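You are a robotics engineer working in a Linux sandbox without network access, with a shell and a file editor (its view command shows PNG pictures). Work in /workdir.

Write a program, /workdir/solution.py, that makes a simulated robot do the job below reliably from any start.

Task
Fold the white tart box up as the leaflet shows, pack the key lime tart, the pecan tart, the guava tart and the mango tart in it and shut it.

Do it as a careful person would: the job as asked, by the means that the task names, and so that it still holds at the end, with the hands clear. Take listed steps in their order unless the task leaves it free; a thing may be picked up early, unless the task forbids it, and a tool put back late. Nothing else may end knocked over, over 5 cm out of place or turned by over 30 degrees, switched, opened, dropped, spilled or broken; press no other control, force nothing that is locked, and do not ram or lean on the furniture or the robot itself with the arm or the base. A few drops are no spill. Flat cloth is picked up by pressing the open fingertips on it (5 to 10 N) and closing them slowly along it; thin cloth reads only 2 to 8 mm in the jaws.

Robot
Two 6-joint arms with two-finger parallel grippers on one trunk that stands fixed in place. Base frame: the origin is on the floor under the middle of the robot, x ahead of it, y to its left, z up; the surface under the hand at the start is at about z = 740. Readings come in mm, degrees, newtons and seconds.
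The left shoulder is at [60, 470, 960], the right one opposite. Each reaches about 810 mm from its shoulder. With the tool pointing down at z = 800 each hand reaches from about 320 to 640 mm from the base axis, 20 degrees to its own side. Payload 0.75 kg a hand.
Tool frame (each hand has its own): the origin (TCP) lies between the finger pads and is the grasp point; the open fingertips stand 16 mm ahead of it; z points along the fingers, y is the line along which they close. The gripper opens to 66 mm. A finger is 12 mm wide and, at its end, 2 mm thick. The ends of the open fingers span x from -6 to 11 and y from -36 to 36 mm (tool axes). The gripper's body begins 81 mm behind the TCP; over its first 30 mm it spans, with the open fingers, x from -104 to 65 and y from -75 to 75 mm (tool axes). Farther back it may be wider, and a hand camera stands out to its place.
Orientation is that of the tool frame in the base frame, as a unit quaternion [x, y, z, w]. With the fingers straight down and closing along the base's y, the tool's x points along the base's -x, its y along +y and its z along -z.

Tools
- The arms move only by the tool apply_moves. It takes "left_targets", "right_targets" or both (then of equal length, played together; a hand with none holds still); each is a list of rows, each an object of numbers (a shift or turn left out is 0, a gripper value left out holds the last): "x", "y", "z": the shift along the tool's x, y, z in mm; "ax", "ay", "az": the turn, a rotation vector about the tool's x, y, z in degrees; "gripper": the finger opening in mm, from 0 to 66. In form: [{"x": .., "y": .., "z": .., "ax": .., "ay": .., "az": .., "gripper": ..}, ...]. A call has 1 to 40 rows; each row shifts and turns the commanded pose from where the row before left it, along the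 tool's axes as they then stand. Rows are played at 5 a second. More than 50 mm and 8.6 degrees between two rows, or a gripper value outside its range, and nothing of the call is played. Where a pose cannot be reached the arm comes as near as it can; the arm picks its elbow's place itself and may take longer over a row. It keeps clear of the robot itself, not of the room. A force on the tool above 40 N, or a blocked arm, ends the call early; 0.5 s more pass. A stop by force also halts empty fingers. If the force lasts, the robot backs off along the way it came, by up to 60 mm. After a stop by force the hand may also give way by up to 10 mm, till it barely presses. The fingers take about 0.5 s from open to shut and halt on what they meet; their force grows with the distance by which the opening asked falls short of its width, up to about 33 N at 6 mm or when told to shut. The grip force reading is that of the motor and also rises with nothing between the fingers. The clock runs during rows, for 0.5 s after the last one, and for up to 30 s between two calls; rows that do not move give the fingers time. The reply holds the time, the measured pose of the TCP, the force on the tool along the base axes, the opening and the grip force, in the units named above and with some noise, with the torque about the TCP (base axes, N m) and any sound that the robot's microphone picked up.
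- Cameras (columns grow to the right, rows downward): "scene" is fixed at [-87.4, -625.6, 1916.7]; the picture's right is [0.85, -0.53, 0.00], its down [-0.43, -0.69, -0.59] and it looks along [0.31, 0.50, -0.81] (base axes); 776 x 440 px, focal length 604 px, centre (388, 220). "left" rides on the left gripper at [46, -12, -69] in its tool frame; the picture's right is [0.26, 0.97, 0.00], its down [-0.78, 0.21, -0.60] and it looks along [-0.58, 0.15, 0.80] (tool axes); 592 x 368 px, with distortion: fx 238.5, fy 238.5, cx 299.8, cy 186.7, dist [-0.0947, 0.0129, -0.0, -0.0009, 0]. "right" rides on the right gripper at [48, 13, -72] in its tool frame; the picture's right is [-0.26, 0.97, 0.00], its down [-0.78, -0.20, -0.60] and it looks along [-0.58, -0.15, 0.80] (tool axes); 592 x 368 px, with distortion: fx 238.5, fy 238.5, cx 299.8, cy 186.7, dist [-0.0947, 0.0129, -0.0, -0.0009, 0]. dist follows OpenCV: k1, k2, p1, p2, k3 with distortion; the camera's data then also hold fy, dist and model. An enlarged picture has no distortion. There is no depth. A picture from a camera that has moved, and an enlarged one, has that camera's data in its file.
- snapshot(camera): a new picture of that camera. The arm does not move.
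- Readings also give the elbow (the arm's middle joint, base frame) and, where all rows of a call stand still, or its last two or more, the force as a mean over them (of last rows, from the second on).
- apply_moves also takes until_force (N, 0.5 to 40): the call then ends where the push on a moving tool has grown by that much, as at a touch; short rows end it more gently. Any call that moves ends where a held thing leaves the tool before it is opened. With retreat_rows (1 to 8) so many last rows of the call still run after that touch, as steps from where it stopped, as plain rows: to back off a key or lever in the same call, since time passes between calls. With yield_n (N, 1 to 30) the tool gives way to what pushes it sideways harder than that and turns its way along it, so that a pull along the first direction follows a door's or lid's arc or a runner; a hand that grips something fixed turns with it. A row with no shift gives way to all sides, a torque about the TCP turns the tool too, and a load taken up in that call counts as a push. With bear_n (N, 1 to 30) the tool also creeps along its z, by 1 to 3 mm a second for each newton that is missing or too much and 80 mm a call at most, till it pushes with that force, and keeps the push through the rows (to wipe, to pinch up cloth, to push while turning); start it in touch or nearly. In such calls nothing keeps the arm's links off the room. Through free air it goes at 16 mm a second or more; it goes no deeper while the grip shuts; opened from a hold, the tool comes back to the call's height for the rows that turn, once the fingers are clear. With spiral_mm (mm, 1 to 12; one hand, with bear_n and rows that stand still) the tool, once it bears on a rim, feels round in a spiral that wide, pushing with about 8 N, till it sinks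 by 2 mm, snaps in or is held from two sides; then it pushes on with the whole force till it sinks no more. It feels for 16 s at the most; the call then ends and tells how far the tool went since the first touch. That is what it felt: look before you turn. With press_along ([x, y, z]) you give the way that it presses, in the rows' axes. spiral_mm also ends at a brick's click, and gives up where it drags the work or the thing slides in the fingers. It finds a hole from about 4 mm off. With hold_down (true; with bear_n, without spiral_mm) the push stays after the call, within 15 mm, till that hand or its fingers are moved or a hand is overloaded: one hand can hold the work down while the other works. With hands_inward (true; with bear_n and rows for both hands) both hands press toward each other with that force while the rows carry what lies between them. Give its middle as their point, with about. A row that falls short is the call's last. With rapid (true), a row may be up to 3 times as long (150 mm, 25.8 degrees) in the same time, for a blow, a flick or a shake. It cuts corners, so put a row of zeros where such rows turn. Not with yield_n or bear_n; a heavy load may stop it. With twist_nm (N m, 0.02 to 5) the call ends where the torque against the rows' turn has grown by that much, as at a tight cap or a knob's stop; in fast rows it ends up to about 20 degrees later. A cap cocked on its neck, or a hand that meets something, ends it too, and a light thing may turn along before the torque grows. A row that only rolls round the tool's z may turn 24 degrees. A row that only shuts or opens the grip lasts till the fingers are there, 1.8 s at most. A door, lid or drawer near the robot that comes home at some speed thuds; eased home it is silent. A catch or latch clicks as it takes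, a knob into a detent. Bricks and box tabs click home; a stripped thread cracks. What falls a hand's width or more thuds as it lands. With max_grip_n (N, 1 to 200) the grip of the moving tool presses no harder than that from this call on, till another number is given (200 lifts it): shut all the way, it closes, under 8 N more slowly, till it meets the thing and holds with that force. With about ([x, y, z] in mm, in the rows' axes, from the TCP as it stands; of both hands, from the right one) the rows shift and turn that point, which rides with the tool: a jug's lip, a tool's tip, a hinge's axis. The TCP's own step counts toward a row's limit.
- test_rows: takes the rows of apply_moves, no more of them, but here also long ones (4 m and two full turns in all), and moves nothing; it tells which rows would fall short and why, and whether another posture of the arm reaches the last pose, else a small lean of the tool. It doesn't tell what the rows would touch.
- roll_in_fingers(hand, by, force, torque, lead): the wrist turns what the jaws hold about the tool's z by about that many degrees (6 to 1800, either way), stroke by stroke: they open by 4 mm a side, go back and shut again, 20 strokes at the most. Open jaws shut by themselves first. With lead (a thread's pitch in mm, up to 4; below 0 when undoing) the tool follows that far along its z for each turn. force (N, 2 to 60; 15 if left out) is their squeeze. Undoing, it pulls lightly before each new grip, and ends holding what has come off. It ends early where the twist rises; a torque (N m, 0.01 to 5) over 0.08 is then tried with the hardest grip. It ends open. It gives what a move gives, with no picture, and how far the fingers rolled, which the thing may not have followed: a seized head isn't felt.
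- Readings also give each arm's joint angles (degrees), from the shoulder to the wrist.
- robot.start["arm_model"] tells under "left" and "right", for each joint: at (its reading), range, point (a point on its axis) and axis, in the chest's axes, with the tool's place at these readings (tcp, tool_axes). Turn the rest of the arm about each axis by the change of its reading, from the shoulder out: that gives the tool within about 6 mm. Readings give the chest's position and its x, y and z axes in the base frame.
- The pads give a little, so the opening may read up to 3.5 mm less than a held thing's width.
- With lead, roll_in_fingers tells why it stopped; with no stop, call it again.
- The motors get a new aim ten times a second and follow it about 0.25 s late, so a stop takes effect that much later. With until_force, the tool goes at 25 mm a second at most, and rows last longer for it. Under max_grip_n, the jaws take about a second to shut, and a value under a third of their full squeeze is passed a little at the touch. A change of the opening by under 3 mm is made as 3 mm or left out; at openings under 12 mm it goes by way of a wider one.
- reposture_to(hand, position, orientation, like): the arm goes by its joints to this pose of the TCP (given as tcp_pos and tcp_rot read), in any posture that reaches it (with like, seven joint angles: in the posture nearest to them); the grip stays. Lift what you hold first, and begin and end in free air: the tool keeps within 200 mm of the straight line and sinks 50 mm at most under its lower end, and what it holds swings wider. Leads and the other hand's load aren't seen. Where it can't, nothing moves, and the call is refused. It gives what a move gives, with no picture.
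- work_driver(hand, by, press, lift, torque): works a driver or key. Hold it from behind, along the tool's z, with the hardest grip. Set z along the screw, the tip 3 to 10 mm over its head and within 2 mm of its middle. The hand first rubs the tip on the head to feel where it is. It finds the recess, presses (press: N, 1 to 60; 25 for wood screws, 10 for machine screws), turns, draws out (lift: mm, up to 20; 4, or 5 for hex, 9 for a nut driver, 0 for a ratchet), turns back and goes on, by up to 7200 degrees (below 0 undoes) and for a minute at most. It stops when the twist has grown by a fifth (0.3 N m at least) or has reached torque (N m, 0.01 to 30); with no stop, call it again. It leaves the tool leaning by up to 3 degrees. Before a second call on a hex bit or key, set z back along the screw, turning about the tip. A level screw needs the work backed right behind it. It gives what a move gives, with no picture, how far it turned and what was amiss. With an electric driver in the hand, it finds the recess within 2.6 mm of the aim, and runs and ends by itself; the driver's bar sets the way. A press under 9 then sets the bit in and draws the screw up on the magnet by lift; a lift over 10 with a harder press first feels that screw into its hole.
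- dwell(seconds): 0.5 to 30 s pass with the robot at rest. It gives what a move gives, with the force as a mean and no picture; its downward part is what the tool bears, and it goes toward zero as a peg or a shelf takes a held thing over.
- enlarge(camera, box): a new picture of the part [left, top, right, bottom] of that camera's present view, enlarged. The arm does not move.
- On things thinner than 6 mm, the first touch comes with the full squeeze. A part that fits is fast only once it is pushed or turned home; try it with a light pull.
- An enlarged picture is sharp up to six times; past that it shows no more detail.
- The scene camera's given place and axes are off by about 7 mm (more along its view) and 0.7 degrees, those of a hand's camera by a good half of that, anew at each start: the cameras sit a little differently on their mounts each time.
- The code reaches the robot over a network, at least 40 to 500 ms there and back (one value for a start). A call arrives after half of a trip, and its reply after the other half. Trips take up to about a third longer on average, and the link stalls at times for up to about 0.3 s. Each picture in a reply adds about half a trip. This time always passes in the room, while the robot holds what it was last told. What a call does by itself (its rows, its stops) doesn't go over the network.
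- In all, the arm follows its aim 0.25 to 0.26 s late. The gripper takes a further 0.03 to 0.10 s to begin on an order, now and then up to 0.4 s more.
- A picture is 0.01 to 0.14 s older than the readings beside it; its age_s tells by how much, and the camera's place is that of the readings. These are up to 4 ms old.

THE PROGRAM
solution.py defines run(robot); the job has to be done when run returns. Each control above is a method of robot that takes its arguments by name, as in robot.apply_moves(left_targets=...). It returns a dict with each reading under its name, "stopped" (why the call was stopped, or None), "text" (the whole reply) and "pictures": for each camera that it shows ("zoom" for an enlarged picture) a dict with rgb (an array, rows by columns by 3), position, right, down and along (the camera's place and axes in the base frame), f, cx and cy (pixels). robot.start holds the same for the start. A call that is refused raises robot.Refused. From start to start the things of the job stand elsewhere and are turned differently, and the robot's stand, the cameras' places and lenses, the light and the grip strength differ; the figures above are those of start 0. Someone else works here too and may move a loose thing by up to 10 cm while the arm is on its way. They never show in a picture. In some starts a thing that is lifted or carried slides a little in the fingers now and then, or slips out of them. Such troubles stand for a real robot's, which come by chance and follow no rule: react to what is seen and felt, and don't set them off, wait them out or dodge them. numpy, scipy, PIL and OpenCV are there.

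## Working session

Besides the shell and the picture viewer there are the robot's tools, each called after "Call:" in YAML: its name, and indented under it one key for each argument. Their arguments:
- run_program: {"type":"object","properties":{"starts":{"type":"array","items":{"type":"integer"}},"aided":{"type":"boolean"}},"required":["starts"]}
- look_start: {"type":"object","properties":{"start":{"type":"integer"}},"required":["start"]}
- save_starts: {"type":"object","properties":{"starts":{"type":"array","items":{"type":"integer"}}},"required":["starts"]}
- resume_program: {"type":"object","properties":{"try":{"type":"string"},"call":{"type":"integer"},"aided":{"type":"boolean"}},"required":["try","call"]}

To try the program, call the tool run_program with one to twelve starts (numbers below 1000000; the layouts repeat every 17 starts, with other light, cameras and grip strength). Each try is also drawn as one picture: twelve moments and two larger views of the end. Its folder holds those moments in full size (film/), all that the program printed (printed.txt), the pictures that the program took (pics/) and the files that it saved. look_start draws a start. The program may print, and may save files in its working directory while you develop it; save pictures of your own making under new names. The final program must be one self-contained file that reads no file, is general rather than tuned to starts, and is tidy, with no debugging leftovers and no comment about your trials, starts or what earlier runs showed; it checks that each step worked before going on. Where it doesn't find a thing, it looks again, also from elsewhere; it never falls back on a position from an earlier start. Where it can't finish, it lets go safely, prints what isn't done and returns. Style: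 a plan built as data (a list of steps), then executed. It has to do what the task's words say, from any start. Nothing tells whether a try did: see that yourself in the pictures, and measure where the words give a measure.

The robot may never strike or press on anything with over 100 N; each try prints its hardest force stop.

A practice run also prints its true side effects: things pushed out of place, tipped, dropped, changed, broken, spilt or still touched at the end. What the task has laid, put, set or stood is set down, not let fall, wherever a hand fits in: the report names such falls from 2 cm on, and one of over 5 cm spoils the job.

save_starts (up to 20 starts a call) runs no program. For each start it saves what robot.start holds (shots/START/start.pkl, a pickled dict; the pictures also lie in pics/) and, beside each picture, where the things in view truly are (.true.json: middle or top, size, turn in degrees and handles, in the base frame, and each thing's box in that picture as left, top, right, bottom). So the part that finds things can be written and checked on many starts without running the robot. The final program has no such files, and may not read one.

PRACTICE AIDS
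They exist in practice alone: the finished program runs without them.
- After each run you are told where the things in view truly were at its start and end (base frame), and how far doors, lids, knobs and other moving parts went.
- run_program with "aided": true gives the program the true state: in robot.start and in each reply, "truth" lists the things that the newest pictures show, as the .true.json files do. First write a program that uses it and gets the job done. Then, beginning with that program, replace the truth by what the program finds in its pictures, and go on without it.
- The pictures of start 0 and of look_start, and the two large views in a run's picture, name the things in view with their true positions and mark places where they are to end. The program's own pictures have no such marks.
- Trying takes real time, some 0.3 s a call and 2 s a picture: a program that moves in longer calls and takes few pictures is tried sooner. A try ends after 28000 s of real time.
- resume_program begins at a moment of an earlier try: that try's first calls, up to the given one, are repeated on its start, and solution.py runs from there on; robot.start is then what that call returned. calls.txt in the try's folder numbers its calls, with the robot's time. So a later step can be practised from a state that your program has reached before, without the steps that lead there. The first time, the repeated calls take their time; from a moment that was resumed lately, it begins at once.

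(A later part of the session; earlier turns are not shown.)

```bash
cd /workdir; cat src/e_plan.py
```

```text
# ---------------------------------------------------------------- finding things and calibrating

MIDDLE_OF_TABLE = {'x': 400., 'y': 200., 'yaw': 0.}


def first_sight(job, thing, around, spread, turns, target):
    """Looks for a thing in the scene picture, then through the hand cameras."""
    eyes = (('scene', None), ('left', (330, 250, 1160)), ('right', (330, -100, 1140)), ('left', (330, 60, 1140)))
    for camera, eye in eyes:
        view, slack = (job.view_from(camera, eye, target), (8, 3)) if eye else (job.view(camera), (3, 0.5))
        state = search(thing, [view], around, spread, 12, turns)
        fit = refine(thing, [view], state, {'x': 10, 'y': 10, 'yaw': 4}, slack, (12, 8, 5, 3, 2))
        if fit.share > 0.55 and fit.count > 50:
            return fit.state
    raise Trouble('not to be seen')


def find_leaflet(job):
    far_half = {**MIDDLE_OF_TABLE, 'x': 620.}
    job.leaflet = first_sight(job, LEAFLET, far_half, (180, 360), range(-45, 46, 3), (650, 200, 860))


def find_blank(job):
    flat = dict.fromkeys(BOX.names[1:], 0.)
    job.box = first_sight(job, BOX, {**MIDDLE_OF_TABLE, **flat}, (190, 330), range(0, 360, 4), (400, 200, TABLE))


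def varied_poses(job, side, count):
    """Poses that show a camera much of the blank's outline, as unlike each other and those before as can be."""
    arm, things, (R, origin) = job.arms[side], job.obstacles(side), placed(job.box)
    outline = BOX.points[BOX.cut] @ R.T + origin
    outline = outline[outline[:, 0] > TABLE_EDGE[1]]

    def in_view(q):
        eye, axes = arm.camera(q)
        local = (outline - eye) @ axes
        inside = np.all(np.abs(local[:, :2]) < local[:, 2:] * (1.2, 0.72), axis=1)
        return np.sum(inside & ~arm.solids(q, 66)[0].blocks(eye, outline - eye))
    aims = [gaze(arm, target + far * np.r_[np.multiply(cs(bearing), cs(tilt)[1]), cs(tilt)[0]], target, azimuth)
            for target in origin + np.outer((-40, 70, 170), R[:, 1])
            for far, tilt in ((190, 12), (200, 35), (260, 25), (250, 50), (380, 50))
            for bearing in range(0, 360, 45) for azimuth in range(0, 360, 45)]
    poses = np.array([q for q in arm.easy_poses(aims) if abs(q[3]) < 100 and abs(q[5]) < 150])
    near = np.array([np.linalg.norm(arm.camera(q)[0] - origin - 70 * R[:, 1]) for q in poses])
    taken, chosen = job.poses_tried[side], []
    while len(chosen) < count and len(poses):
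        unlike = [np.linalg.norm((poses - q) * (2, 2, 2, 1, 1, 0.5), axis=1) for q in taken + chosen]
        k = np.argmax(np.min(unlike, 0) / near ** 1.5 if unlike else -np.linalg.norm(poses - UNWOUND, axis=1))
        if in_view(poses[k]) > 70 and gap(arm.solids(poses[k], 66), things) > (40 if job.sightings else 55):
            chosen.append(poses[k])
        poses, near = np.delete(poses, k, 0), np.delete(near, k)
    taken += chosen
    return sorted(chosen, key=lambda q: q[5])


def calibrate_arms(job, count=5):
    """Each camera sees the flat blank from several poses; the arms' errors are then what makes all views agree."""
    state, views, matches = dict(job.box), [], {}

    def include(view):
        view.p, view.R = job.arms[view.side].camera(view.q)
        match = match_blank(view, state)
        if match:
            matches[view] = match

    def agree():
        return calibrate(job.arms, job.sightings + [(state, list(matches.values()))])
    for side, arm in job.arms.items():
        job.retire(job.other(side).side)
        for q in varied_poses(job, side, count):
            with contextlib.suppress(Unreachable):
                job.travel(side, Aim(*arm.tip(q), 66))
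                views.append(job.view(side, leaflet_solids(job.leaflet)))
                include(views[-1])
                if views[-1] in matches:
                    agree()
                    job.box = dict(state)
    for view in views:
        include(view)
    while all(sum(view.side == side for view in matches) > count / 2 for side in SIDES):
        misses = agree()
        if misses.max() < 1.6:
            job.box = dict(state)
            job.sightings.append((state, list(matches.values())))
            return
        del matches[list(matches)[misses[-len(matches):].argmax()]]
    job.sightings = []
    for arm in job.arms.values():
        arm.errors = np.zeros_like(arm.errors)
    find_blank(job)
    raise Trouble('the views of the blank disagree')


def measure_leaflet(job):
    """Measures it closely. Its edges may be faint, so a few will do if they lie where it was first seen."""
    R, origin = placed(job.leaflet)
    for x, z in ((300, 1000), (280, 1120), (340, 920)):
        views = [job.view_from('left', (x, origin[1] + y, z), origin + R @ (40, y, 80)) for y in (-90, 90)]
        rough = search(LEAFLET, views, job.leaflet, (60, 60), 5, range(-8, 9, 2))
        fit = refine(LEAFLET, views, rough, {'x': 8, 'y': 8, 'yaw': 3})
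        if fit.share > 0.4 or fit.count > 30 and np.linalg.norm(spot(fit.state) - origin[:2]) < 20:
            job.leaflet = fit.state
            return
    find_leaflet(job)
    raise Trouble('the leaflet is not where it seemed to be')


def over_tin(job, *more):
    """Views from above: of the tin where it was last seen, then all over the right of the table."""
    job.retire('left')
    places = [(job.tin['x'], job.tin['y'], 230, 130)] if job.tin else []
    for x, y, high, spread in [*places, (420, -200, 340, 260), *more, (420, -40, 300, 240), (420, -380, 300, 240)]:
        yield job.view_from('right', (x - 30, y - 50, TABLE + high), (x, y, TABLE)), {'x': x, 'y': y}, (spread, spread)


def find_tin(job):
    for view, around, spread in itertools.chain(over_tin(job), over_tin(job)):
        yaw = job.tin['yaw'] if job.tin else 0
        state = search(TIN, [view], {**around, 'yaw': yaw}, spread, 6, range(-45, 45, 3))
        fit = refine(TIN, [view], state, {'x': 6, 'y': 6, 'yaw': 3})
        if fit.share > 0.6 and fit.count > 35:
            job.tin = {**fit.state, 'yaw': yaw + wrap(fit.state['yaw'] - yaw, 90)}
            return
    raise Trouble('the tin is not to be seen')


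# ---------------------------------------------------------------- the tin and the tarts

FLAVOURS = ('key lime', 'pecan', 'guava', 'mango')
PLACES = ((-34, 30), (34, 30), (-34, -30), (34, -30))
TIN_LINE = -105.  # the front of the blank and the hand that lifts it need the table up to here
TIN_CORNER = (490., -205.)  # where the tin's left rim is clear of a blank that is turned round


def slide_tin(job, goal):
    """The right hand pinches the tin's rim, between two tarts, and slides it to a goal."""
    for _ in range(3):
        R = placed(job.tin)[0]
        out = min((X, Y, -X, -Y), key=lambda v: (R @ v + placed(goal)[0] @ v)[1])
        closing = max((out, -out), key=lambda v: (R @ v)[1])

        def at(state, height, push=0):
            aim = touch(84 * out + height * Z, leaning(0, 0, closing), grip=26, push=-push * Z)
            return carried(aim, *placed(state))
        job.travel('right', at(job.tin, 75))
        fit = refine(TIN, [job.view('right')], job.tin, {'x': 6, 'y': 6, 'yaw': 3})
        if fit.share > 0.5 and np.linalg.norm(spot(fit.state) - spot(job.tin)) < 6:
            job.tin_home = job.tin_home or fit.state
            job.settle('right', at(fit.state, 28))
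            job.go({'right': [at(fit.state, 4), at(fit.state, 4, 1.5)]}, step=6)
            job.stay('right', 6, 0, squeeze=25)
            way = [posed(pose) for pose in np.linspace(pose_of(fit.state), pose_of(goal), 8)]
            job.go({'right': [at(state, 4)._replace(grip=0) for state in way]}, step=10, spin=3, carrying=True)
            job.tin = dict(goal)
            job.stay('right', 3, 22)
            job.go({'right': [at(goal, 70)]}, free=True)
        find_tin(job)
        if np.linalg.norm(spot(job.tin) - spot(goal)) < 14 and abs(job.tin['yaw'] - goal['yaw']) < 10:
            return
    raise Trouble('the tin did not follow')


def is_reversed(box):
    """Whether the lid lies to the right."""
    return abs(wrap(box['yaw'])) > 90


def clear_tin(job):
    find_tin(job)
    x, line = TIN_CORNER if is_reversed(job.box) else (job.tin['x'], TIN_LINE)
    if tin_solids(job.tin)[0].points()[:, 1].max() > line + 10:
        slide_tin(job, {'x': x, 'y': line - 95, 'yaw': job.tin['yaw'] - wrap(job.tin['yaw'], 90)})


def return_tin(job):
    """Slides the tin back to where it stood, if it was moved, after pushing the shut box out of its way."""
    home = job.tin_home
    if not home:
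        return
    find_tin(job)
    if np.linalg.norm(spot(job.tin) - spot(home)) < 20 and abs(job.tin['yaw'] - home['yaw']) < 15:
        return
    for _ in range(3):
        ahead = placed(job.box)[0][:2, 1]
        far = 0
        while gap(BOX.solids(posed(spot(job.box) + far * ahead, job.box)), tin_solids(home)) <= 12:
            far += 10
        if not far:
            return slide_tin(job, home)
        if job.clicks < 2:
            break
        job.play(push_box(far + 5))
        job.box = posed(spot(job.box) + (far + 5) * ahead, job.box)
        job.look()
    raise Trouble('the box is in the way')


def on_floor(job, tart):
    """Where a tart lies, in the box's axes."""
    R, origin = placed(job.box)
    return ((placed(tart)[1] - origin) @ R)[:2]


def lies_at(job, tart, places):
    return any(np.linalg.norm(on_floor(job, tart) - place) < 16 for place in places)


def find_tart(job, name, filled):
    """The tart of a flavour, and those round it. All go in, so if none seems to have that flavour, another will do."""
    found = []
    for view, around, spread in over_tin(job, (*spot(job.box), 250, 90)):
        tarts = find_tarts(view, around, spread)
        found += [(tart, [other for other in tarts if other is not tart])
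                  for tart in tarts if not lies_at(job, tart, filled)]
        for tart, others in found:
            if tart['flavour'] == name:
                return tart, others
    if not found:
        raise Trouble(f'the {name} tart is not to be seen')
    return found[0]


def tart_grip(point, height, grip=None):
    """In the box's axes: the hold on a tart whose foot is at a height over a point."""
    return touch(np.add(point, (0, 0, height + 17)), leaning(0, 14, -X), (2, 0, -10), grip)


def over_tart(tart, yaw, height, grip=None):
    return carried(tart_grip((0, 0, 4), height, grip), rot(Z, yaw), placed(tart)[1])


def roomiest_yaw(job, tart, others, width):
    """The turn of the hand that leaves its open fingers the most room between the other tarts and the box."""
    arm, things = job.arms['right'], BOX.solids(job.box) + leaflet_solids(job.leaflet)

    def merit(turned):
        aim = over_tart(tart, job.box['yaw'] + turned, 0)
        hand = hand_solid('right', aim.tip, aim.R, width)
        low = hand.points()[hand.points()[:, 2] < TABLE + 28, :2]
        rooms = [np.linalg.norm(low - spot(other), axis=1).min() - 25 for other in others]
        reachable = len(arm.easy_poses([aim, over_tart(tart, job.box['yaw'] + turned, 70)])) == 2
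        return min(10, gap([hand], things), *rooms) - 0.03 * abs(turned) - 50 * (not reachable)
    return job.box['yaw'] + max(range(-90, 91, 15), key=merit)


def still_there(job, tart, slack):
    for seen in find_tarts(job.view('right'), tart, (12, 12)):
        if np.linalg.norm(spot(seen) - spot(tart)) < slack:
            return seen
    raise Moved('the tart seems to have moved')


def pick_tart(job, name, filled):
    """Closes the fingers gently on a tart, after two more looks on the way. Returns it, and its hold by height."""
    arm = job.arms['right']
    tart, others = find_tart(job, name, filled)
    width = 60 if np.abs(on_floor(job, tart)).max() < 90 else 66
    yaw = roomiest_yaw(job, tart, others, width)
    job.travel('right', over_tart(tart, yaw, 70, width))
    tart = still_there(job, tart, 10)
    job.settle('right', over_tart(tart, yaw, 26), 2.5)
    if job.wary:
        still_there(job, tart, 4)
    job.go({'right': [over_tart(tart, yaw, 0)]}, step=8)
    if arm.tip(arm.q_read)[0][2] - arm.tip()[0][2] > 5:
        raise Trouble('the fingers have met something')
    job.stay('right', 10, 0, squeeze=3.5)
    if not 36 < arm.width < 52:
        raise Trouble(f'no hold on the {name} tart')
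    return tart, functools.partial(over_tart, tart, yaw)


def lay_tart(place):
    """The way of a tart over the front wall and down to its place."""
    point = np.r_[place, CARD]
    before = np.array([place[0], -125, CARD])
    return [tart_grip(before, height) for height in (30, 66)] + [tart_grip(point, height) for height in (66, 28, 0)]


def packing():
    return [move('right', [aim._replace(grip=58) for place in PLACES for aim in lay_tart(place)])]


def pack(job, k):
    job.position(lambda box: packing(), PACKING)
    tart, at = pick_tart(job, FLAVOURS[k], PLACES[:k])
    *before, above, low, down = [carried(aim, *placed(job.box)) for aim in lay_tart(PLACES[k])]
    way = [at(35), *before] if on_floor(job, tart)[1] < -110 else [at(66)]
    job.held = [at(35), at(0)]
    job.go({'right': way}, step=20, free=True, carrying=True)
    job.held = [*way[::-1], at(0)]
    if job.wary:
        job.glance('right')
    job.go({'right': [above]}, step=20, free=True, carrying=True)
    job.held = [low, down]
    job.settle('right', low, 2.5, carrying=True)
    job.go({'right': [down]}, step=8)
    job.held = None
    job.stay('right', 4, 58)
    job.go({'right': [Aim(down.tip - 85 * down.R[:, 2], down.R)]}, step=15)


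def packed(job, k):
    R, origin = placed(job.box)
    goal = origin + R @ np.r_[PLACES[k], 0]
    for eye in ((0, -45, 230), (-PLACES[k][0], -70, 260)):
        view = job.view_from('right', origin + R @ eye, goal)
        if any(lies_at(job, tart, [PLACES[k]]) for tart in find_tarts(view, posed(goal[:2]), (12, 12))):
            return True
    return False


# ---------------------------------------------------------------- the plan

Step = namedtuple('Step', 'name act check', defaults=(None,))

# Places of the box (x, y, yaw) where both arms work with ease.
FAR_SIDE, NEAR_SIDE, EARS, FRONT, PACKING = (342, 127, 0), (402, 95, -3), (372, 138, -3), (345, 125, -2), (348, 18, -8)


def fold(name, build, usual, wanted, also=lambda box: {}, first=lambda job: None):
    """A step that plays a script.

    wanted: for some creases, the least, the likely and the greatest angle afterwards.
    also: what else the script changes. first: what is done just before it."""
    def act(job):
        job.position(build, usual)
        first(job)
        job.play(build(job.box))
        job.box.update({crease: likely for crease, (_, likely, _) in wanted.items()})
        job.box.update(also(job.box))

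    def check(job):
        seen = job.look(wanted, [crease for crease in also(job.box) if crease[0] == 'ear'])
        return seen and all(least <= job.box[crease] <= most for crease, (least, _, most) in wanted.items())
    return Step(name, act, check)


def turn_round(job):
    if is_reversed(job.box):
        job.carry(np.array(FAR_SIDE, float), [s for s in (1, -1) if job.box['side', s] > 70])


def right_way_round(job):
    if is_reversed(job.box) or job.troubled:
        job.look()
    return not is_reversed(job.box)


def side_step(s, usual):
    return fold('raise a side', lambda box: raise_side(box, s), usual, {('side', s): (87, 91, 104)},
                lambda box: {('ear', s, end): -35 for end in (1, -1)})


def ear_step(s, end):
    ear = ('ear', s, end)
    return fold('fold an ear in', lambda box: fold_ear(box, s, end), EARS, {ear: (78, 88, 108)},
                first=lambda job: job.look(also=[ear]))


def wing_step(name, build, s, angles):
    return fold(name, lambda box: build(box, s), PACKING, {('wing', s): angles})


def tart_step(k):
    return Step(f'pack the {FLAVOURS[k]} tart', lambda job: pack(job, k), lambda job: packed(job, k))


def stand_sides(job):
    """Pinches upright each side that has sagged, since its ear would keep the inner wall from rolling over."""
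    for s in (1, -1):
        if job.box['side', s] < 88:
            with contextlib.suppress(Unreachable):
                job.carry(pose_of(job.box), [s])
                job.look()


def rolled(box):
    return posed(spot(box) - LATCH_PULL * placed(box)[0][:2, 1], {'rim': 82, 'inner': 98})


def click_in(job):
    if job.clicks < 2:
        job.position(lambda box: click_tabs(), PACKING)
        job.play(click_tabs())
        job.look()


def shut(job):
    job.position(shut_lid, PACKING)
    job.play(shut_lid(job.box))


def is_shut(job):
    return job.look(['lid']) and job.box['back'] + job.box['lid'] > 174


SURVEY = [Step('find the leaflet', find_leaflet),
          Step('find the blank', find_blank),
          Step('calibrate the arms', calibrate_arms),
          Step('measure the leaflet', measure_leaflet),
          Step('move the tin out of the way', clear_tin)]


def plan(far):
    """far: the side of the blank that lies away from the robot. If that is its left, the blank is turned round."""
    square = (80, 90, 100)
    return [
        Step('put the blank within reach', lambda job: job.position(lambda box: raise_side(box, far), FAR_SIDE)),
        Step('calibrate the arms there', calibrate_arms),
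        side_step(far, FAR_SIDE),
        Step('turn the lid to the left', turn_round, right_way_round),
        side_step(-far, NEAR_SIDE if far > 0 else FAR_SIDE),
        *[ear_step(s, end) for s in (-1, 1) for end in (1, -1)],
        fold('raise the front wall', lambda box: raise_front(), FRONT, {'front': (35, 50, 80)}),
        fold('roll the inner wall over', roll_front, FRONT, {'front': square}, rolled, stand_sides),
        Step('click the tabs in', click_in, lambda job: job.clicks >= 2),
        fold('press the front wall home', lambda box: press_rim(), PACKING, {'front': square},
             lambda box: {'rim': 90, 'inner': 90}),
        fold('raise the back wall', lambda box: raise_back(), PACKING, {'back': (30, 41, 70), 'lid': (-5, 8, 30)}),
        *[wing_step('fold a wing in', twist_wing, s, (42, 60, 110)) for s in (1, -1)],
        *[wing_step('crease a wing', crease_wing, s, (86, 94, 125)) for s in (1, -1)],
        fold('fold the flap in', bend_flap, PACKING, {'flap': (42, 54, 80)}),
        *[tart_step(k) for k in range(len(FLAVOURS))],
        Step('shut the lid', shut, is_shut)]


TIDYING = [Step('put the tin back', return_tin),
           Step('take the hands away', lambda job: [job.retire(side) for side in SIDES])]


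def attempt(job, step):
    """Does a step once and says whether it worked."""
    job.troubled = None
    if job.lost:
        job.look()
    try:
        step.act(job)
    except Trouble as trouble:
        print(f'{step.name}: {trouble}')
        job.troubled = trouble
        if isinstance(trouble, Slipped):
            job.held = None
        job.let_go()
        if isinstance(trouble, Moved):
            before, job.wary = spot(job.box), False
            job.look()
            job.wary = np.linalg.norm(spot(job.box) - before) > 6
            return False
    return step.check(job) if step.check else not job.troubled


def achieve(job, step):
    job.wary = True
    for _ in range(5):
        try:
            if attempt(job, step):
                return True
        except (Trouble, ValueError) as trouble:  # ValueError: a fit or a choice had nothing to work on
            print(f'{step.name}: {trouble}')
            job.let_go()
    return False


def execute(job, steps):
    """Does steps in their order until one fails; returns the names of those that are not done."""
    return [step.name for step in itertools.dropwhile(functools.partial(achieve, job), steps)]


def run(robot):
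    job = Job(robot)
    left = execute(job, SURVEY)
    if left:
        left.append('fold, pack and shut the box')
    else:
        left = execute(job, plan(-1 if is_reversed(job.box) else 1))
    left += [step.name for step in TIDYING if not achieve(job, step)]
    print('Not done: ' + '; '.join(left) if left else 'The box is folded, packed and shut.')
```

```bash
cd /workdir; cat src/d_work.py
```

```text
# ---------------------------------------------------------------- where a script fits

TOP = solid(np.eye(3), (0, 0, 0), ((170, -500, TABLE - 30), (800, 800, TABLE)))
TRUNK_RADIUS = 85.
POSE = ('x', 'y', 'yaw')
AMPLE, ENOUGH = 22., 9.


def posed(values, state=None):
    return {**(state or {}), **dict(zip(POSE, values))}


def pose_of(state):
    return np.array([state[name] for name in POSE], float)


class Room:
    """The room that the arms and the card have during a script, depending on where the box lies.

    bounds: the least x and y at which it should lie."""

    def __init__(self, job, script, bounds=(220, -300)):
        self.job, self.aims, self.bounds = job, aims_of(script), bounds
        self.hands = np.concatenate([hand_solid(side, aim.tip, aim.R, aim.grip).points() for side, aim in self.aims])
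        self.card = BOX.edge(posed((0, 0, 0), job.box)) - TABLE * Z

    def margins(self, pose):
        R, origin = placed(posed(pose))
        near, reach, turning = dict.fromkeys(SIDES, UNWOUND), dict.fromkeys(SIDES, AMPLE), AMPLE
        for side, aim in self.aims:
            arm, aim = self.job.arms[side], carried(aim, R, origin)
            reach[side] = min(reach[side], arm.spare_reach(aim))
            if arm.spare_reach(aim) > -5:
                near[side] = arm.solve(aim, near[side])
                turning = min(turning, 2 * spare_turn(near[side]) - 6)
        hands, card = self.hands @ R.T + origin, self.card @ R.T + origin
        others = leaflet_solids(self.job.leaflet) + tin_solids(self.job.tin)
        from_trunk = np.linalg.norm(card[:, :2], axis=1).min() - TRUNK_RADIUS
        own = [*reach.values(), turning, min(pose[:2] - self.bounds), PLATE.distance(hands) - 6, from_trunk]
        return np.array(own + [s.distance(points) + slack for s in others for points, slack in ((hands, 0), (card, 5))])

    def least(self, pose):
        return self.margins(pose).min()

    def lack(self, pose):
        return (np.maximum(AMPLE - self.margins(pose), 0) ** 3).sum()

    def best(self, usual, turning=True):
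        """The pose near a usual one that has ample room, or else the most; found by ever finer steps."""
        @functools.lru_cache(maxsize=None)
        def cost(change):
            return self.lack(usual + np.array(change) / (1, 1, 3)) + 0.04 * np.dot(change, change)
        ways = np.array(list(itertools.product((0, -1, 1), (0, -1, 1), (0, -1, 1) if turning else (0,))))
        change = (0, 0, 0)
        for step in (32, 16, 8, 4, 2):
            last = None
            while change != last and cost(change) > 0:
                last, change = change, min(map(tuple, change + ways * step), key=cost)
        return usual + np.array(change) / (1, 1, 3)

    def route(self, start, goal):
        """Poses that lead the box to a goal: the roomiest way through a grid about the direct one, then smoothed."""
        count = int(max(np.linalg.norm(goal[:2] - start[:2]) / 50, abs(goal[2] - start[2]) / 5)) + 1
        grid = np.array(list(itertools.product(range(-100, 76, 25), range(-250, 251, 25), [0])))
        costs, ways = np.zeros(1), start[None, None]
        for poses in [*(direct + grid for direct in np.linspace(start, goal, count + 1)[1:-1]), goal[None]]:
            swerves = np.linalg.norm(poses[:, None] - ways[:, -1] - (goal - start) / count, axis=2)
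            totals = costs + (swerves / 6) ** 4
            costs = totals.min(1) + [self.lack(pose) for pose in poses]
            ways = np.concatenate([ways[totals.argmin(1)], poses[:, None]], axis=1)
        way = ways[0]
        for k in [*range(1, count)] * 2:
            way[k] = self.best((way[k - 1] + way[k + 1]) / 2, False)
        return way


# ---------------------------------------------------------------- working at the table

def gaze(arm, eye, target, azimuth):
    """The aim that puts a hand's camera at a place and has a target in the open part of its picture."""
    R = frame(target - eye, np.r_[cs(azimuth), 0]) @ rot(Y, 16)
    return Aim(eye - R @ (arm.mount[0] - TIP * Z), R, 66)


def rest(side):
    return Aim(np.array([330, 380 if side == 'left' else -380, 1040.]), leaning(0, 0, Y))


# Where each camera looks from, and at what, from the middle of the box.
ON_BASE = {'right': ((0, -190, 230), (0, -20, 10)), 'left': ((0, 110, 270), (0, 40, 0))}
ON_LID = {'right': ((0, -160, 250), (0, 60, 60)), 'left': ((0, 140, 400), (0, 130, 100))}
WALLS = ('front', 'back', 'lid', ('side', 1), ('side', -1))


class Job(Rig):
    """What is known of the things on the table, and the means to move among them and to move them."""

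    def __init__(self, robot):
        super().__init__(robot)
        self.box = self.leaflet = self.tin = self.tin_home = self.held = self.troubled = None
        self.sightings, self.poses_tried = [], {side: [] for side in SIDES}
        self.wary, self.lost = True, False

    def obstacles(self, side):
        known = ((self.box, BOX.solids), (self.leaflet, leaflet_solids), (self.tin, tin_solids))
        return [TOP, PLATE] + self.other(side).solids() + [s for state, solids in known if state for s in solids(state)]

    def travel(self, side, aim):
        """Goes to an aim by the joints, as directly as the things round it allow."""
        arm, things = self.arms[side], self.obstacles(side)
        ends, width = (arm.q, arm.joints(aim)), arm.width if aim.grip is None else aim.grip
        rooms = [(arm.tip(q)[0], gap(arm.solids(q, width), things)) for q in ends]
        if gap(arm.solids(ends[1], width), self.other(side).solids()) < 5:
            raise Unreachable('the other arm is in the way')

        def lifted(q, level):
            tip, R = arm.tip(q)
            higher = Aim(np.r_[tip[:2], max(tip[2], level)], R)
            return arm.solve(higher, q) if arm.spare_reach(higher) > 0 else q

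        def through(corners):
            path = []
            for a, b in zip(corners, corners[1:]):
                far = np.linalg.norm(arm.tip(b)[0] - arm.tip(a)[0])
                count = int(np.ceil(max(np.abs(b - a).max() / 6.5, far / 36) - 1e-6))
                path += [a + (b - a) * k / count for k in range(1, count + 1)]
            return path or [corners[-1]]

        def lack(path):
            return max(max(min(25, *(room + 0.3 * np.linalg.norm(arm.tip(q)[0] - tip) for tip, room in rooms))
                           - gap(arm.solids(q, width), things), 3 - spare_turn(q)) for q in path)
        aside = arm.joints(rest(side))
        detours = [[]] + [[np.r_[aside[:5], q[5]] for q in ends]]
        tried = []
        for detour, level in itertools.product(detours, (0, 850, 910, 980, 1060)):
            path = through([ends[0], lifted(ends[0], level), *detour, lifted(ends[1], level), ends[1]])
            tried.append((lack(path), path))
            if tried[-1][0] < 4:
                break
        worst, path = min(tried, key=lambda option: option[0])
        if worst > 15:
            raise Unreachable(f'no free way for the {side} hand')
        self.go({side: [Aim(*arm.tip(q), aim.grip) for q in path]}, 45, 8, free=True, squeeze=200)
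        if np.linalg.norm(arm.tip(arm.q_read)[0] - aim.tip) > 15:
            arm.take_up()
            self.settle(side, aim)

    def retire(self, side):
        if np.linalg.norm(self.arms[side].tip()[0] - rest(side).tip) > 10:
            self.travel(side, rest(side))

    def vantage(self, side, eye, target):
        """Takes a camera to a place, or as near to it as the arm goes with ease."""
        arm, things = self.arms[side], self.obstacles(side)
        for share in (0, 0.12, 0.25, 0.45, 0.7):
            place = eye + (rest(side).tip + 60 * Z - eye) * share
            poses = arm.easy_poses([gaze(arm, place, target, azimuth) for azimuth in range(0, 360, 30)])
            for q in sorted(poses, key=lambda q: np.abs(q - arm.q).max() + 0.3 * abs(q[5])):
                if gap(arm.solids(q, 66), things) > 28:
                    return self.travel(side, Aim(*arm.tip(q), 66))
        self.retire(side)

    def view_from(self, side, eye, target):
        self.vantage(side, np.array(eye, float), np.array(target, float))
        return self.view(side)

    def fit_box(self, views, spread, creases):
        """Fits the box near its last known state; if some creases aren't plainly as thought, tries all their angles."""
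        def fitted(state):
            doubts = {name: 3 for name in BOX.names[1:] if state[name] or name in creases}
            return refine(BOX, views, state, {'x': 5, 'y': 5, 'yaw': 2, **doubts})
        state = self.box
        if spread > 50:
            state = search(BOX, views, state, (spread, spread), 10, range(-36, 37, 4))
        fit = fitted(search(BOX, views, state, (min(spread, 50),) * 2, 4, range(-8, 9, 2)))
        if 'lid' in creases or not all(shown(fit, crease, 0.6) for crease in creases):
            state = fit.state
            for crease in creases:
                state = search_crease(views, state, crease)
            fit = max(fit, fitted(state), key=lambda option: option.count * option.share)
        return fit

    def look(self, creases=(), also=()):
        """Measures the box with both cameras, from other places too if need be. Says whether the creases were made out.

        An ear, wing or flap stands out plainly unless it is folded in, so one that shows nowhere is taken to be so."""
        eyes, self.lost = ON_LID if self.box['back'] > 20 or self.box['flap'] else ON_BASE, True
        for swing, higher in ((0, 0), (35, 50), (-35, 100)):
            origin = placed(self.box)[1]
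            for side, (eye, target) in eyes.items():
                self.vantage(side, origin + rot(Z, swing) @ eye + higher * Z, origin + target)
            views = [self.view(side, leaflet_solids(self.leaflet)) for side in eyes]
            fits = (self.fit_box(views, spread, [*creases, *also]) for spread in (44, 150))
            fit = next((fit for fit in fits if fit.share > 0.58 and fit.count > 60), None)
            if fit:
                unseen = [name for name in (*creases, *also) if not shown(fit, name, 0.5 if name in WALLS else 0.33)]
                self.box, self.lost = {**fit.state, **{crease: self.box[crease] for crease in unseen}}, False
                if not set(unseen) & set(creases):
                    return True
        if self.lost:
            raise Trouble('the box cannot be made out')
        return not set(unseen) & set(creases) & set(WALLS)

    def glance(self, side):
        fit = refine(BOX, [self.view(side)], self.box, {'x': 6, 'y': 6, 'yaw': 2})
        looked_for = sum(len(m.found) for m in fit.matches)
        if looked_for > 25 and (fit.share < 0.35 or np.linalg.norm(spot(fit.state) - spot(self.box)) > 8):
            raise Moved('the box seems to have moved')

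    def play(self, script):
        R, origin = placed(self.box)
        aims = [(side, carried(aim, R, origin)) for side, aim in aims_of(script)]
        for side, arm in self.arms.items():
            others = [hand_solid(s, aim.tip, aim.R, aim.grip) for s, aim in aims if s != side]
            if len(others) == len(aims) or others and gap(arm.solids(), others[::3]) < 45:
                self.retire(side)
        for part in script:
            if isinstance(part, Travel):
                self.travel(part.side, carried(part.aim, R, origin))
            elif isinstance(part, Move):
                aims = {side: [carried(aim, R, origin) for aim in some] for side, some in part.aims.items()}
                self.go(aims, **part.options)
            elif isinstance(part, Grip):
                self.stay(part.side, part.rows, part.width, squeeze=part.squeeze)
                if self.arms[part.side].width < 0.6:
                    raise Trouble('the fingers shut on nothing')
            elif isinstance(part, Wait):
                self.call('dwell', seconds=part.seconds)
            elif self.wary:
                self.glance(part.side)

    def let_go(self):
        """Sets down a tart in hand, eases off, opens the fingers a little and draws both hands back along them."""
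        way, self.held = self.held, None
        if way:
            with contextlib.suppress(Trouble):
                self.go({'right': way}, step=12)
        for side, arm in self.arms.items():
            tip, R = arm.tip()
            if gap(arm.solids()[:1], self.obstacles(side)) < 20:
                back = [Aim(tip - far * R[:, 2], R) for far in (20, 45, 70)]
                with contextlib.suppress(Trouble):
                    self.go({side: [Aim(tip, R)] * 2})
                    self.stay(side, 3, min(arm.width + 16, 66), squeeze=200)
                    self.go({side: [Aim(tip, R)] + [aim for aim in back if arm.spare_reach(aim) > 0]}, step=12)

    def position(self, build, usual):
        """Has the box lie where a script fits, near its usual place if it must be moved."""
        for _ in range(7):
            room, here = Room(self, build(self.box), (295, usual[1] - 120)), pose_of(self.box)
            standing = [s for s in (1, -1) if self.box['side', s] > 70]
            if room.least(here) > ENOUGH:
                return
            goal = room.best(np.r_[usual[:2], usual[2] if standing else here[2]], bool(standing))
            if room.least(here) > room.least(goal) - 4:
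                return
            if standing:
                self.carry(goal, standing)
            else:
                self.drag(goal[:2])
            self.look()
        raise Trouble('the box cannot be put where there is room')

    def drag(self, goal):
        """Slides the flat blank some way toward a place, under the left fingertips."""
        shift = goal - spot(self.box)
        far, way = min(np.linalg.norm(shift), 110), np.r_[unit(shift), 0] @ placed(self.box)[0]

        def script(point, closing):
            down = hold('left', point, leaning(0, 0, closing), 8, 66)[0]
            pressed = down[-1].aims['left'][-1]
            end = pressed._replace(tip=pressed.tip + far * way)
            return [*down,
                    move('left', [end._replace(push=end.push + 4 * way)], step=8),
                    move('left', [Aim(end.tip, end.R)]),
                    move('left', [Aim(end.tip + 60 * Z, end.R)], free=True)]
        options = [script(np.array([x, y, CARD]), closing)
                   for x in (0, -45, 45) for y in (35, 170, -40) for closing in (Y, -Y, X, -X)]
        self.play(max(options, key=lambda option: Room(self, option).margins(pose_of(self.box))[[0, 2, 4, 6]].min()))
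        self.box = posed(spot(self.box) + 0.75 * far * unit(shift), self.box)

    def carry(self, goal, standing):
        """The left hand pinches a standing side and slides the box to a goal."""
        options, turned = [], wrap(goal[2] - self.box['yaw'])
        for s, closing, more in itertools.product(standing, (1, -1), (turned, turned - np.sign(turned) * 360)):
            above, on = grasp_side(s, closing)
            room = Room(self, [move('left', [above, on])])
            start = self.arms['left'].easy_poses([carried(on, *placed(self.box))])
            if start and abs(more) < 230 and abs(start[0][5] + more) < 200:
                poses = room.route(pose_of(self.box), np.r_[goal[:2], self.box['yaw'] + more])
                aims = [carried(on, *placed(posed(pose))) for pose in poses[1:]]
                if self.follows('left', start[0], aims):
                    options.append((min(15, *map(room.least, poses)) - 0.01 * abs(start[0][5]), above, on, aims))
        if not options:
            raise Unreachable('no hold to carry the box by')
        _, above, on, aims = max(options, key=lambda option: option[0])
        self.play([Travel('left', above), Look('left'), move('left', [on], free=True), Grip('left', 0, 4, 200)])
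        self.go({'left': aims}, step=12, spin=3, carrying=True)
        self.settle('left', aims[-1], carrying=True)
        self.box = posed(goal, self.box)
        self.stay('left', 3, 36)
        self.go({'left': [carried(above._replace(grip=None), *placed(self.box))]}, free=True)

    def follows(self, side, q, aims):
        try:
            for aim in aims:
                q = self.arms[side].joints(aim, q)
        except Unreachable:
            return False
        return True


def shown(fit, crease, least):
    count, share = support(fit, BOX.beyond(crease))
    return count >= 6 and share > least
```

```bash
cd /workdir; cat src/c_scripts.py
```

```text
# ---------------------------------------------------------------- scripts, in the box's axes (z from the table)

Travel = namedtuple('Travel', 'side aim')  # through free air, round everything
Look = namedtuple('Look', 'side')  # is the box still where it was?
Move = namedtuple('Move', 'aims options')
Grip = namedtuple('Grip', 'side width rows squeeze', defaults=(4, None))
Wait = namedtuple('Wait', 'seconds')

MIDDLE = (3, 0, 0)  # of the shut fingertips, in the tool's axes


def move(side, aims, **options):
    return Move({side: aims}, options)


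def both(left, right, **options):
    return Move({'left': left, 'right': right}, options)


def touch(point, R, where=MIDDLE, grip=None, push=(0, 0, 0)):
    """The aim that puts a place on the fingertips at a point."""
    return Aim(np.array(point, float) - R @ where, R, grip, np.array(push, float))


def carried(aim, R, origin):
    return Aim(R @ aim.tip + origin, R @ aim.R, aim.grip, R @ aim.push)


def aims_of(script):
    """Each (side, aim) of a script, with the opening that the fingers then have."""
    widths, out = dict.fromkeys(SIDES, 66), []
    for part in script:
        if isinstance(part, Grip):
            widths[part.side] = part.width
        for side, aims in ({part.side: [part.aim]} if isinstance(part, Travel) else getattr(part, 'aims', {})).items():
            for aim in aims:
                widths[side] = widths[side] if aim.grip is None else aim.grip
                out.append((side, aim._replace(grip=widths[side])))
    return out


def hold(side, point, R, force, width=0, above=65, where=None):
    """Fingertips that keep the card from sliding: the script that sets them down and the one that lifts them."""
    if where is None:
        where = min([(-3, 0, 0), (9, 0, 0)], key=lambda corner: (R @ corner)[2]) if width else MIDDLE

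    def at(height, push=0):
        return touch(point + height * Z, R, where, width, -push * Z)
    down = [Travel(side, at(above)),
            Look(side),
            move(side, [at(11)], free=True),
            move(side, [at(0), at(0, force)], step=5)]
    return down, [move(side, [at(0), at(above)], free=True)]


def one_finger(out, sideways, finger, along):
    """Aims for one open fingertip at a flat edge: so far out, so high, and rolled, yawed and leaning like a scoop."""
    corners = np.array([(-3, 33 * finger, 0), (9, 33 * finger, 0.)])

    def aim(far, high, roll, yaw, scoop, push=(0, 0)):
        R = (rot(np.cross(sideways, out), yaw) @ rot(np.cross(Z, out), scoop) @ rot(np.cross(Z, sideways), roll)
             @ frame(-Z, finger * out))
        c = corners @ R.T
        tip = out * (far - (c @ out).min()) + sideways * (along - (c @ sideways).mean()) + Z * (high - c[:, 2].min())
        return Aim(tip, R, 66, out * push[0] + Z * push[1])
    return aim


def get_under(side, finger, edge):
    """Presses a fingertip against a flat edge and rocks it, so that the edge climbs on to it."""
    land = [finger(edge + 8, 0, -2, 10, 5), finger(edge + 8, 0, -2, 10, 5, (0, -3))]
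    press = [finger(edge, 0, -2, 10, 5, (-force, -3)) for force in (0, 4, 8, 11)]
    rock = [finger(edge - far, 0, 25, yaw, scoop, (-11, -3))
            for far, yaw, scoop in ((0, 10, 5), (0.5, 2, 8), (0.5, -3, 12), (0.5, -6, 16))]
    return [Travel(side, finger(edge + 10, 70, -2, 10, 5)),
            Look(side),
            move(side, [finger(edge + 10, 10, -2, 10, 5)], free=True),
            move(side, land + press, step=3),
            move(side, rock, spin=3)]


def raise_side(box, s):
    """The right hand holds the base; the left gets under a side and bends it well past upright, for it springs back."""
    ahead = 1 if abs(wrap(box['yaw'])) < 90 else -1
    far = s * ahead > 0
    finger = one_finger(s * X, s * Y, s * ahead, 45 if far else -45)
    down, up = hold('right', np.array([-20 * s, -30 * ahead, CARD]), leaning(0, 35 * ahead, -ahead * X), 20, 66, 75)

    def arc(angle, force=4):
        along, across, steep = np.array(cs(angle)), np.array(cs(angle - 90)), np.array(cs(74))
        overlap = np.interp(angle, (10, 40, 74), (6, 7, 13))
        x, z = (SIDE_X, CARD / 2) + CARD / 2 * across + 52.8 * along - overlap * (steep if angle < 74 else along)
        roll = 25 if far else np.interp(angle, (40, 110), (25, -15))
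        return finger(x, max(z, 0), roll, -6, 16, -force * (across if angle > 74 else np.array(cs(-16))))
    leave = [finger(x, z, 25 if far else -5, -6, 16) for x, z in ((100, 42), (112, 50), (115, 80))]
    return [*down,
            *get_under('left', finger, 144.2),
            move('left', [arc(10, 8), arc(15, 7), arc(20, 6), arc(30, 5)], step=3),
            move('left', [arc(angle) for angle in range(40, 141, 10)] + [arc(150, 6), arc(160, 12)], step=6),
            Wait(5),
            move('left', [arc(angle, 1) for angle in (140, 130, 120, 110)] + leave, step=8),
            *up]


def fold_ear(box, s, end):
    """The right hand holds the blank down; the left pinches an ear and twists it well past square."""
    hinge = np.array([s * SIDE_X, 76.4 if end > 0 else -80, CARD / 2])
    lean, first = 12 if (s, end) == (1, -1) else 0, box['ear', s, end] + 10
    held = np.array([60 if (s, end) == (-1, -1) else -35, -175, CARD])
    down, lift = hold('right', held, leaning(0, 35, Y), 10, above=40)

    def aim(angle, height=33, grip=None):
        along = end * Y * cs(angle)[0] - s * X * cs(angle)[1]
        R = frame(along * cs(lean)[1] - Z * cs(lean)[0], np.cross(s * along, Z))
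        return Aim(hinge + height * Z + along * (43 - 3 * s), R, grip)
    return [*down,
            Travel('left', aim(first, 85, 56)),
            Look('left'),
            move('left', [aim(first)], free=True),
            Grip('left', 0, squeeze=15),
            move('left', [aim(angle) for angle in np.linspace(first, 153, 28)], spin=7),
            Wait(4),
            move('left', [aim(angle) for angle in np.linspace(153, 90, 11)], spin=7),
            Grip('left', 20, 3),
            move('left', [aim(90, 85)], free=True),
            *lift]


def upright(y, z, lean, width, finger=0, push=(0, 0)):
    """An aim in the box's middle plane, closing along it; finger 1 is the one nearer the lid."""
    return touch((0, y, z), leaning(0, lean, Y), (3, finger * width / 2, 0), width, (0, *push))


def pin_base():
    return hold('left', np.array([0, 25, CARD + 1]), leaning(0, -28, Y), 22, above=80)


def raise_front():
    """The left hand holds the base; the right gets under the end of the front and stands it up."""
    finger, (down, up) = one_finger(-Y, X, -1, 0), pin_base()

    def arc(angle):
        c, n = cs(angle)
        return finger(-FRONT_Y + 80 * c + 2 * n, 80 * n, 0, 0, 42)
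    leave = [finger(200, z, 0, 0, 42) for z in (60, 80)]
    return [*down,
            *get_under('right', finger, 192.7),
            move('right', [finger(191, 0, 25, -6, 28, (-4, -2)), finger(188, 0, 20, -6, 40, (-2, -1))], spin=3),
            move('right', [finger(178, 1, 10, 0, 42), finger(168, 8, 0, 0, 42)], step=4),
            move('right', [arc(angle) for angle in range(15, 96, 10)], step=8),
            Wait(2),
            move('right', [arc(angle) for angle in (85, 70, 55, 45)] + leave, step=12),
            *up]


LATCH_PULL = 70  # how far the box is drawn along while its inner wall is tucked in


def roll_front(box):
    """One finger rolls the inner wall over the other, which backs the front wall; then both squeeze them together."""
    down, up = pin_base()

    def arc(angle):
        c, n = cs(angle)
        return upright(FRONT_Y - 88 * c - 2 * n, 88 * n, 42, 66, 1)

    def over(angle):
        c, n = cs(angle)
        y, z = FRONT_Y + 6.9 * min(angle / 110, 1) + 36 * n - 2 * c, 54.5 + 36 * c + 2 * n
        lean = np.interp(angle, (0, 45, 90, 120, 150), (42, 35, 30, 20, 12))
        width = min(66, (y - np.interp(angle, (45, 90), (-105, -86))) / cs(lean)[0])
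        return upright(y, z, lean, width, 1, (4 * max(c, 0.5), -3 * n))

    def pinch(z, lean, width, force=0):
        return upright(-80 - LATCH_PULL, z, lean, width, 0, (0, -force))
    if box['rim'] + box['inner'] < 50:
        start = [upright(-178, 78, 42, 66, 1), upright(-165, 62, 42, 66, 1)]
        rise = [arc(angle) for angle in (50, 60, 70, 80)] + [over(0)]
        roll = [over(angle) for angle in [*range(15, 91, 15), *range(100, 141, 10)]]
    else:  # it is curled already: the fingers go round the curl, and the outer one stands the wall up
        start = [upright(y, z, 42, 66, -1) for y, z in ((-175, 85), (-125, 30))]
        rise = [upright(y, z, 42, width, -1) for y, z, width in ((-105, 36, 66), (-84, 42, 60), (-83, 42, 44))]
        roll = [upright(-83, *pose, -1, (2, -3)) for pose in ((42, 30, 36), (39, 22, 32), (34, 17, 26), (30, 14, 20))]
    make_way = [up[0].aims['left'][0]] + [touch((0, y, z), leaning(0, -28, Y)) for y, z in ((30, 25), (70, 115))]
    tuck = [upright(y - pull * LATCH_PULL, z, lean, width, 1, (0, -3)) for y, z, lean, width, pull in
            ((-53, 21, 10, 33, 0), (-56, 17, 6, 30, 1 / 3), (-57, 15, 0, 30, 2 / 3), (-57, 15, -10, 35, 1))]
    return [*down,
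            Travel('right', start[0]),
            move('right', start[1:], free=True),
            move('right', rise, step=8),
            move('right', roll, step=5, spin=3),
            move('left', make_way),
            move('right', tuck, step=8, spin=3, squeeze=200),
            move('right', [pinch(18, -10, 0, 3)] * 6 + [pinch(18, 0, 0, 3)], spin=3),
            move('right', [pinch(18, 0, 0, 3)] * 3 + [pinch(z, 0, 0, 12) for z in (12, 3, 3)], step=3, squeeze=10),
            move('right', [pinch(5, 0, 0)] + [pinch(5, 0, 30)] * 3 + [pinch(85, 0, 30)], free=True)]


def click_tabs():
    """A light pinch slides down the double wall and takes the tabs into their slots."""
    def at(z, width, force=0):
        return upright(-79.5, z, 0, width, 0, (0, -force))
    return [Travel('right', at(85, 36)),
            Look('right'),
            move('right', [at(34, 36)], free=True),
            Grip('right', 0, 6, 10),
            move('right', [at(34, 0, 8), at(34, 0, 8), at(24, 0, 12), at(14, 0, 12)], step=3),
            move('right', [at(14, 0)] * 2 + [at(14, 30)] * 3 + [at(85, 30)], free=True)]


def press_rim():
    """Both fingertips press on the top of the front wall."""
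    def at(z, force=0):
        return touch((0, -78, z), leaning(0, 0, -X), grip=66, push=-force * Z)
    return [Travel('right', at(105)),
            Look('right'),
            move('right', [at(80)], free=True),
            move('right', [at(57)], step=4),
            move('right', [at(57, force) for force in (8, 8, 14, 14, 18, 18)]),
            Wait(2),
            move('right', [at(57), at(90)], step=8, free=True)]


def raise_back():
    """The right hand tips the box by its front wall; the left gets under the lid and pushes it up past upright."""
    pivot, pinch = np.array([0, FRONT_Y - CARD / 2, 0]), upright(-80, 32, 0, 0)

    def tipped(tilt, force):
        Q = rot(X, tilt)
        return Aim(pivot + Q @ (pinch.tip - pivot), Q @ pinch.R, None, -force * Z)

    def arc(angle, radius, lean, tilt=0):
        c, n = cs(angle)
        point = np.array([0, BACK_Y + radius * c + 4 * n, CARD / 2 + radius * n - 4 * c])
        return touch(pivot + rot(X, tilt) @ (point - pivot), leaning(0, -lean, Y), grip=0)
    shares = np.linspace(0, 1, 16)[1:]
    rise = [arc(*pose) for pose in ((50, 189, 70), (65, 190, 65), (80, 191, 60), (90, 192, 55), (103, 192, 50))]
    leave = [arc(*pose) for pose in ((80, 191, 60), (65, 195, 65), (50, 200, 70), (40, 210, 70), (36, 280, 70))]
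    return [Travel('left', arc(-9, 290, 80, 30)),
            Travel('right', upright(-80, 85, 0, 40)),
            Look('right'),
            move('right', [upright(-80, 32, 0, 40)], free=True),
            Grip('right', 0, 5, 200),
            move('right', [tipped(0, 8)] + [tipped(tilt, 3) for tilt in (0, 10, 20, 30)], spin=3),
            move('left', [arc(-9, 265, 80, 30), arc(-7, 182, 80, 30)], free=True),
            both([arc(40 * k - 5, 182 + 6 * k, 80 - 5 * k, 30 * (1 - k)) for k in shares],
                 [tipped(30 * (1 - k), 3 + 7 * k) for k in shares], step=40, spin=8),
            move('left', rise, step=10),
            Wait(4),
            move('left', leave, step=15),
            move('right', [pinch]),
            Grip('right', 40),
            move('right', [upright(-80, 85, 0, 40)], free=True)]


def chain(angles, far, out=0):
    """With back wall, lid and flap at these angles: a point so far along the last and out from it, and its slope."""
    point, slope = np.array([BACK_Y, CARD / 2]), 0
    for angle, length in zip(angles, (WALL, LID)[:len(angles) - 1] + (far,)):
        slope += angle
        point = point + length * np.array(cs(slope))
    return np.r_[0, point + out * np.array(cs(slope - 90))], slope


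def lid_axes(box, ahead=0):
    """The middle of the lid's hinge, the way along the lid and the way its inside faces."""
    hinge, slope = chain((box['back'] + ahead, box['lid']), 0)
    return hinge, np.r_[0, cs(slope)], np.r_[0, cs(slope + 90)]


def hold_floor(y):
    return hold('right', np.array([0, y, CARD]), leaning(0, 20, -X), 20, 66, 80)


def twist_wing(box, s):
    """The left hand pinches a wing from the lid's end and twists it in."""
    (hinge, along, inside), (down, up), first = lid_axes(box), hold_floor(25), box['wing', s]

    def aim(angle, far=114, grip=None):
        out = s * X * cs(angle)[0] + inside * cs(angle)[1]
        return touch(hinge + WING_X * s * X + far * along + 30 * out, frame(-along, np.cross(out, along)), grip=grip)
    return [*down,
            Travel('left', aim(first, 185, 60)),
            Look('left'),
            move('left', [aim(first)], free=True),
            Grip('left', 0, 4, 200),
            move('left', [aim(angle) for angle in np.linspace(first, 108, 19)], spin=7),
            Wait(2),
            move('left', [aim(angle) for angle in np.linspace(108, 70, 8)], spin=7),
            Grip('left', 24, 3),
            move('left', [aim(70, 215)], free=True),
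            *up]


def crease_wing(box, s):
    """One finger lifts the lid against its spring; the other, outside the wing, squeezes the wing almost flat on it."""
    down, up = hold_floor(25)

    def aim(width, angle, inset=27, far=113, back=0, push=0, lifted=21):
        (hinge, along, inside), (c, n) = lid_axes(box, lifted), cs(angle)
        across, inward = s * X * c + inside * n, inside * c - s * X * n
        R = frame(inward * cs(20)[1] - along * cs(20)[0], np.cross(s * inward, along))
        point = hinge + (WING_X - inset) * s * X - CARD / 2 * inside + far * along + across * width / 2 - back * inward
        return touch(point, R, (9 if s > 0 else -3, 0, 0), width, -push * s * X)
    squeeze = [aim(58, 39, push=1), aim(49, 48, push=2), aim(42, 59, push=3), aim(35, 70, push=3),
               aim(27, 78, 31, push=3)]
    return [*down,
            Travel('left', aim(66, 27, far=215, back=70, lifted=10)),
            Look('left'),
            move('left', [aim(66, 27, back=70, lifted=10)], free=True),
            move('left', [aim(66, 27, lifted=10), aim(66, 33)], step=10, squeeze=200),
            move('left', squeeze, spin=3, step=4),
            Grip('left', 13, 25),
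            Grip('left', 60),
            move('left', [aim(66, 60, 20, lifted=12), aim(66, 60, 20, 215, lifted=12)], spin=7, free=True),
            *up]


def bend_flap(box):
    """The left hand pinches the flap and bends it only just past square: what springs back later holds the lid shut."""
    back, first, (down, up) = box['back'], box['flap'], hold_floor(0)

    def aim(wall, angle, far=27, grip=None):
        point, slope = chain((wall, box['lid'], angle), far)
        return touch(point, frame(np.r_[0, cs(slope + 180)], np.r_[0, cs(slope - 90)]), grip=grip)
    bend = [aim(back + (30 - back) * k, first + (98 - first) * k) for k in np.linspace(0, 1, 16)]
    ease = [aim(30 + (back - 30) * k, 98 - 43 * k) for k in np.linspace(0, 1, 8)]
    return [*down,
            Travel('left', aim(back, first, 90, 66)),
            Look('left'),
            move('left', bend[:1], free=True),
            Grip('left', 0, 4, 200),
            move('left', bend, spin=7),
            Wait(2),
            move('left', ease, spin=7),
            Grip('left', 50),
            move('left', [aim(back, 55, 90)], free=True),
            *up]


def backstop(y, z, force=0):
    """Shut fingertips behind the back wall."""
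    return touch((0, y, z), leaning(0, -45, Y), grip=0, push=-force * Y)


def on_flap(ajar, angle, width, lean, far=26, out=2, force=4):
    """The outer finger on the flap; the other then lies over the lid."""
    return touch(chain((89, 91 - ajar, angle), far, out)[0], leaning(0, lean, Y), (3, -width / 2, 0), width, force * Y)


def on_lid(ajar, width, lean, out=2):
    return touch(chain((89, 91 - ajar), 128, out)[0], leaning(0, lean, Y), (3, width / 2, 0), width)


def swing_lid(box):
    """A right finger holds the front wall while the left hand swings the lid over; then the right takes the flap."""
    down = hold('right', np.array([0, -68, 54]), leaning(0, 55, Y), 15, above=42, where=(3, -2, 0))[0]
    back, lid, rim = box['back'], box['lid'], down[-1].aims['right'][0]

    def behind(wall, angle, far, lean):
        return touch(chain((wall, angle), far, 4)[0], leaning(0, -lean, Y), grip=0)
    swing = [behind(max(back, wall), max(lid, angle), far, lean) for wall, angle, far, lean in (
        (back, lid + 3, 85, 75), (60, 12, 87, 70), (75, 14, 88, 65), (90, 18, 90, 55),
        (90, 30, 92, 50), (90, 42, 94, 45), (90, 54, 95, 42), (90, 65, 96, 40))]
    round_flap = [rim, Aim(np.array([0, -78, 63]), rim.R), Aim(np.array([0, -140, 75]), rim.R),
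                  Aim(np.array([0, -140, 135]), leaning(0, 35, Y), 50), on_flap(25, 57, 50, 25, out=22, force=0)]
    return [*down,
            Travel('left', behind(back - 12, lid, 240, 75)),
            move('left', [behind(back - 12, lid, 85, 75)], free=True),
            move('left', swing, step=10),
            Wait(3),
            move('right', round_flap, free=True),
            move('right', [on_flap(25, 57, 50, 25, force=0), on_flap(23, 66, 45, 25, force=0)], step=4),
            move('left', [Aim(swing[-1].tip + 25 * Z, swing[-1].R), backstop(115, 100), backstop(100, 42)], free=True)]


def shut_lid(box):
    """The left hand backs the box; the right bends the flap in and guides it down behind the front wall."""
    ajar = 180 - box['back'] - box['lid']
    guide = [(23, 80, 41, 27), (23, 92, 38, 29), (23, 103, 35, 31), (21, 110, 35, 32),
             (17, 110, 35, 34), (13, 107, 35, 35), (10, 104, 35, 25, 19), (7, 100, 35, 15, 12)]
    if ajar > 30:
        start = swing_lid(box)
    else:
        ajar, flap = max(ajar, 10), box['flap']
        start = [Travel('left', backstop(125, 90)),
                 Travel('right', on_flap(ajar + 5, flap, 45, 30, out=30, force=0)),
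                 Look('right'),
                 move('left', [backstop(100, 42)], free=True),
                 move('right', [on_flap(ajar, flap, 40, 30, out=8, force=0)], free=True)]
        guide = [(ajar, 105, 35, 33)] + [pose for pose in guide[3:] if pose[0] <= ajar]
    return [*start,
            move('left', [backstop(85, 42)], step=5),
            both([backstop(85, 42, 3)], [on_flap(*pose) for pose in guide], step=4),
            both([backstop(85, 42)], [on_lid(6, 50, 5), on_lid(5, 66, 0)], step=5),
            move('right', [on_lid(0, 66, 0)], step=4),
            Wait(4),
            both([backstop(130, 50)], [on_lid(0, 66, 0, 40)], step=8, free=True),
            both([backstop(300, 110)], [Aim(np.array([0, -150, 170]), leaning(0, 0, Y))], free=True)]


def grasp_side(s, closing):
    """The left hand's upright pinch on a side, near the card's centre of weight: (above it, on it)."""
    foot = np.array([s * SIDE_X, 30, CARD / 2])
    return [Aim(foot + height * Z, frame(-Z, closing * X), grip) for height, grip in ((90, 50), (32, None))]


def push_box(far):
    """Both fingertips push the shut box along, low on its front wall."""
    def at(y, z):
        return touch((0, y, z), leaning(0, 30, -X), grip=66)
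    return [Travel('right', at(-108, 75)),
            Look('right'),
            move('right', [at(-102, 20)], free=True),
            move('right', [at(far - 88, 20), at(far - 105, 22)], step=8),
            move('right', [at(far - 125, 80)], free=True)]
```

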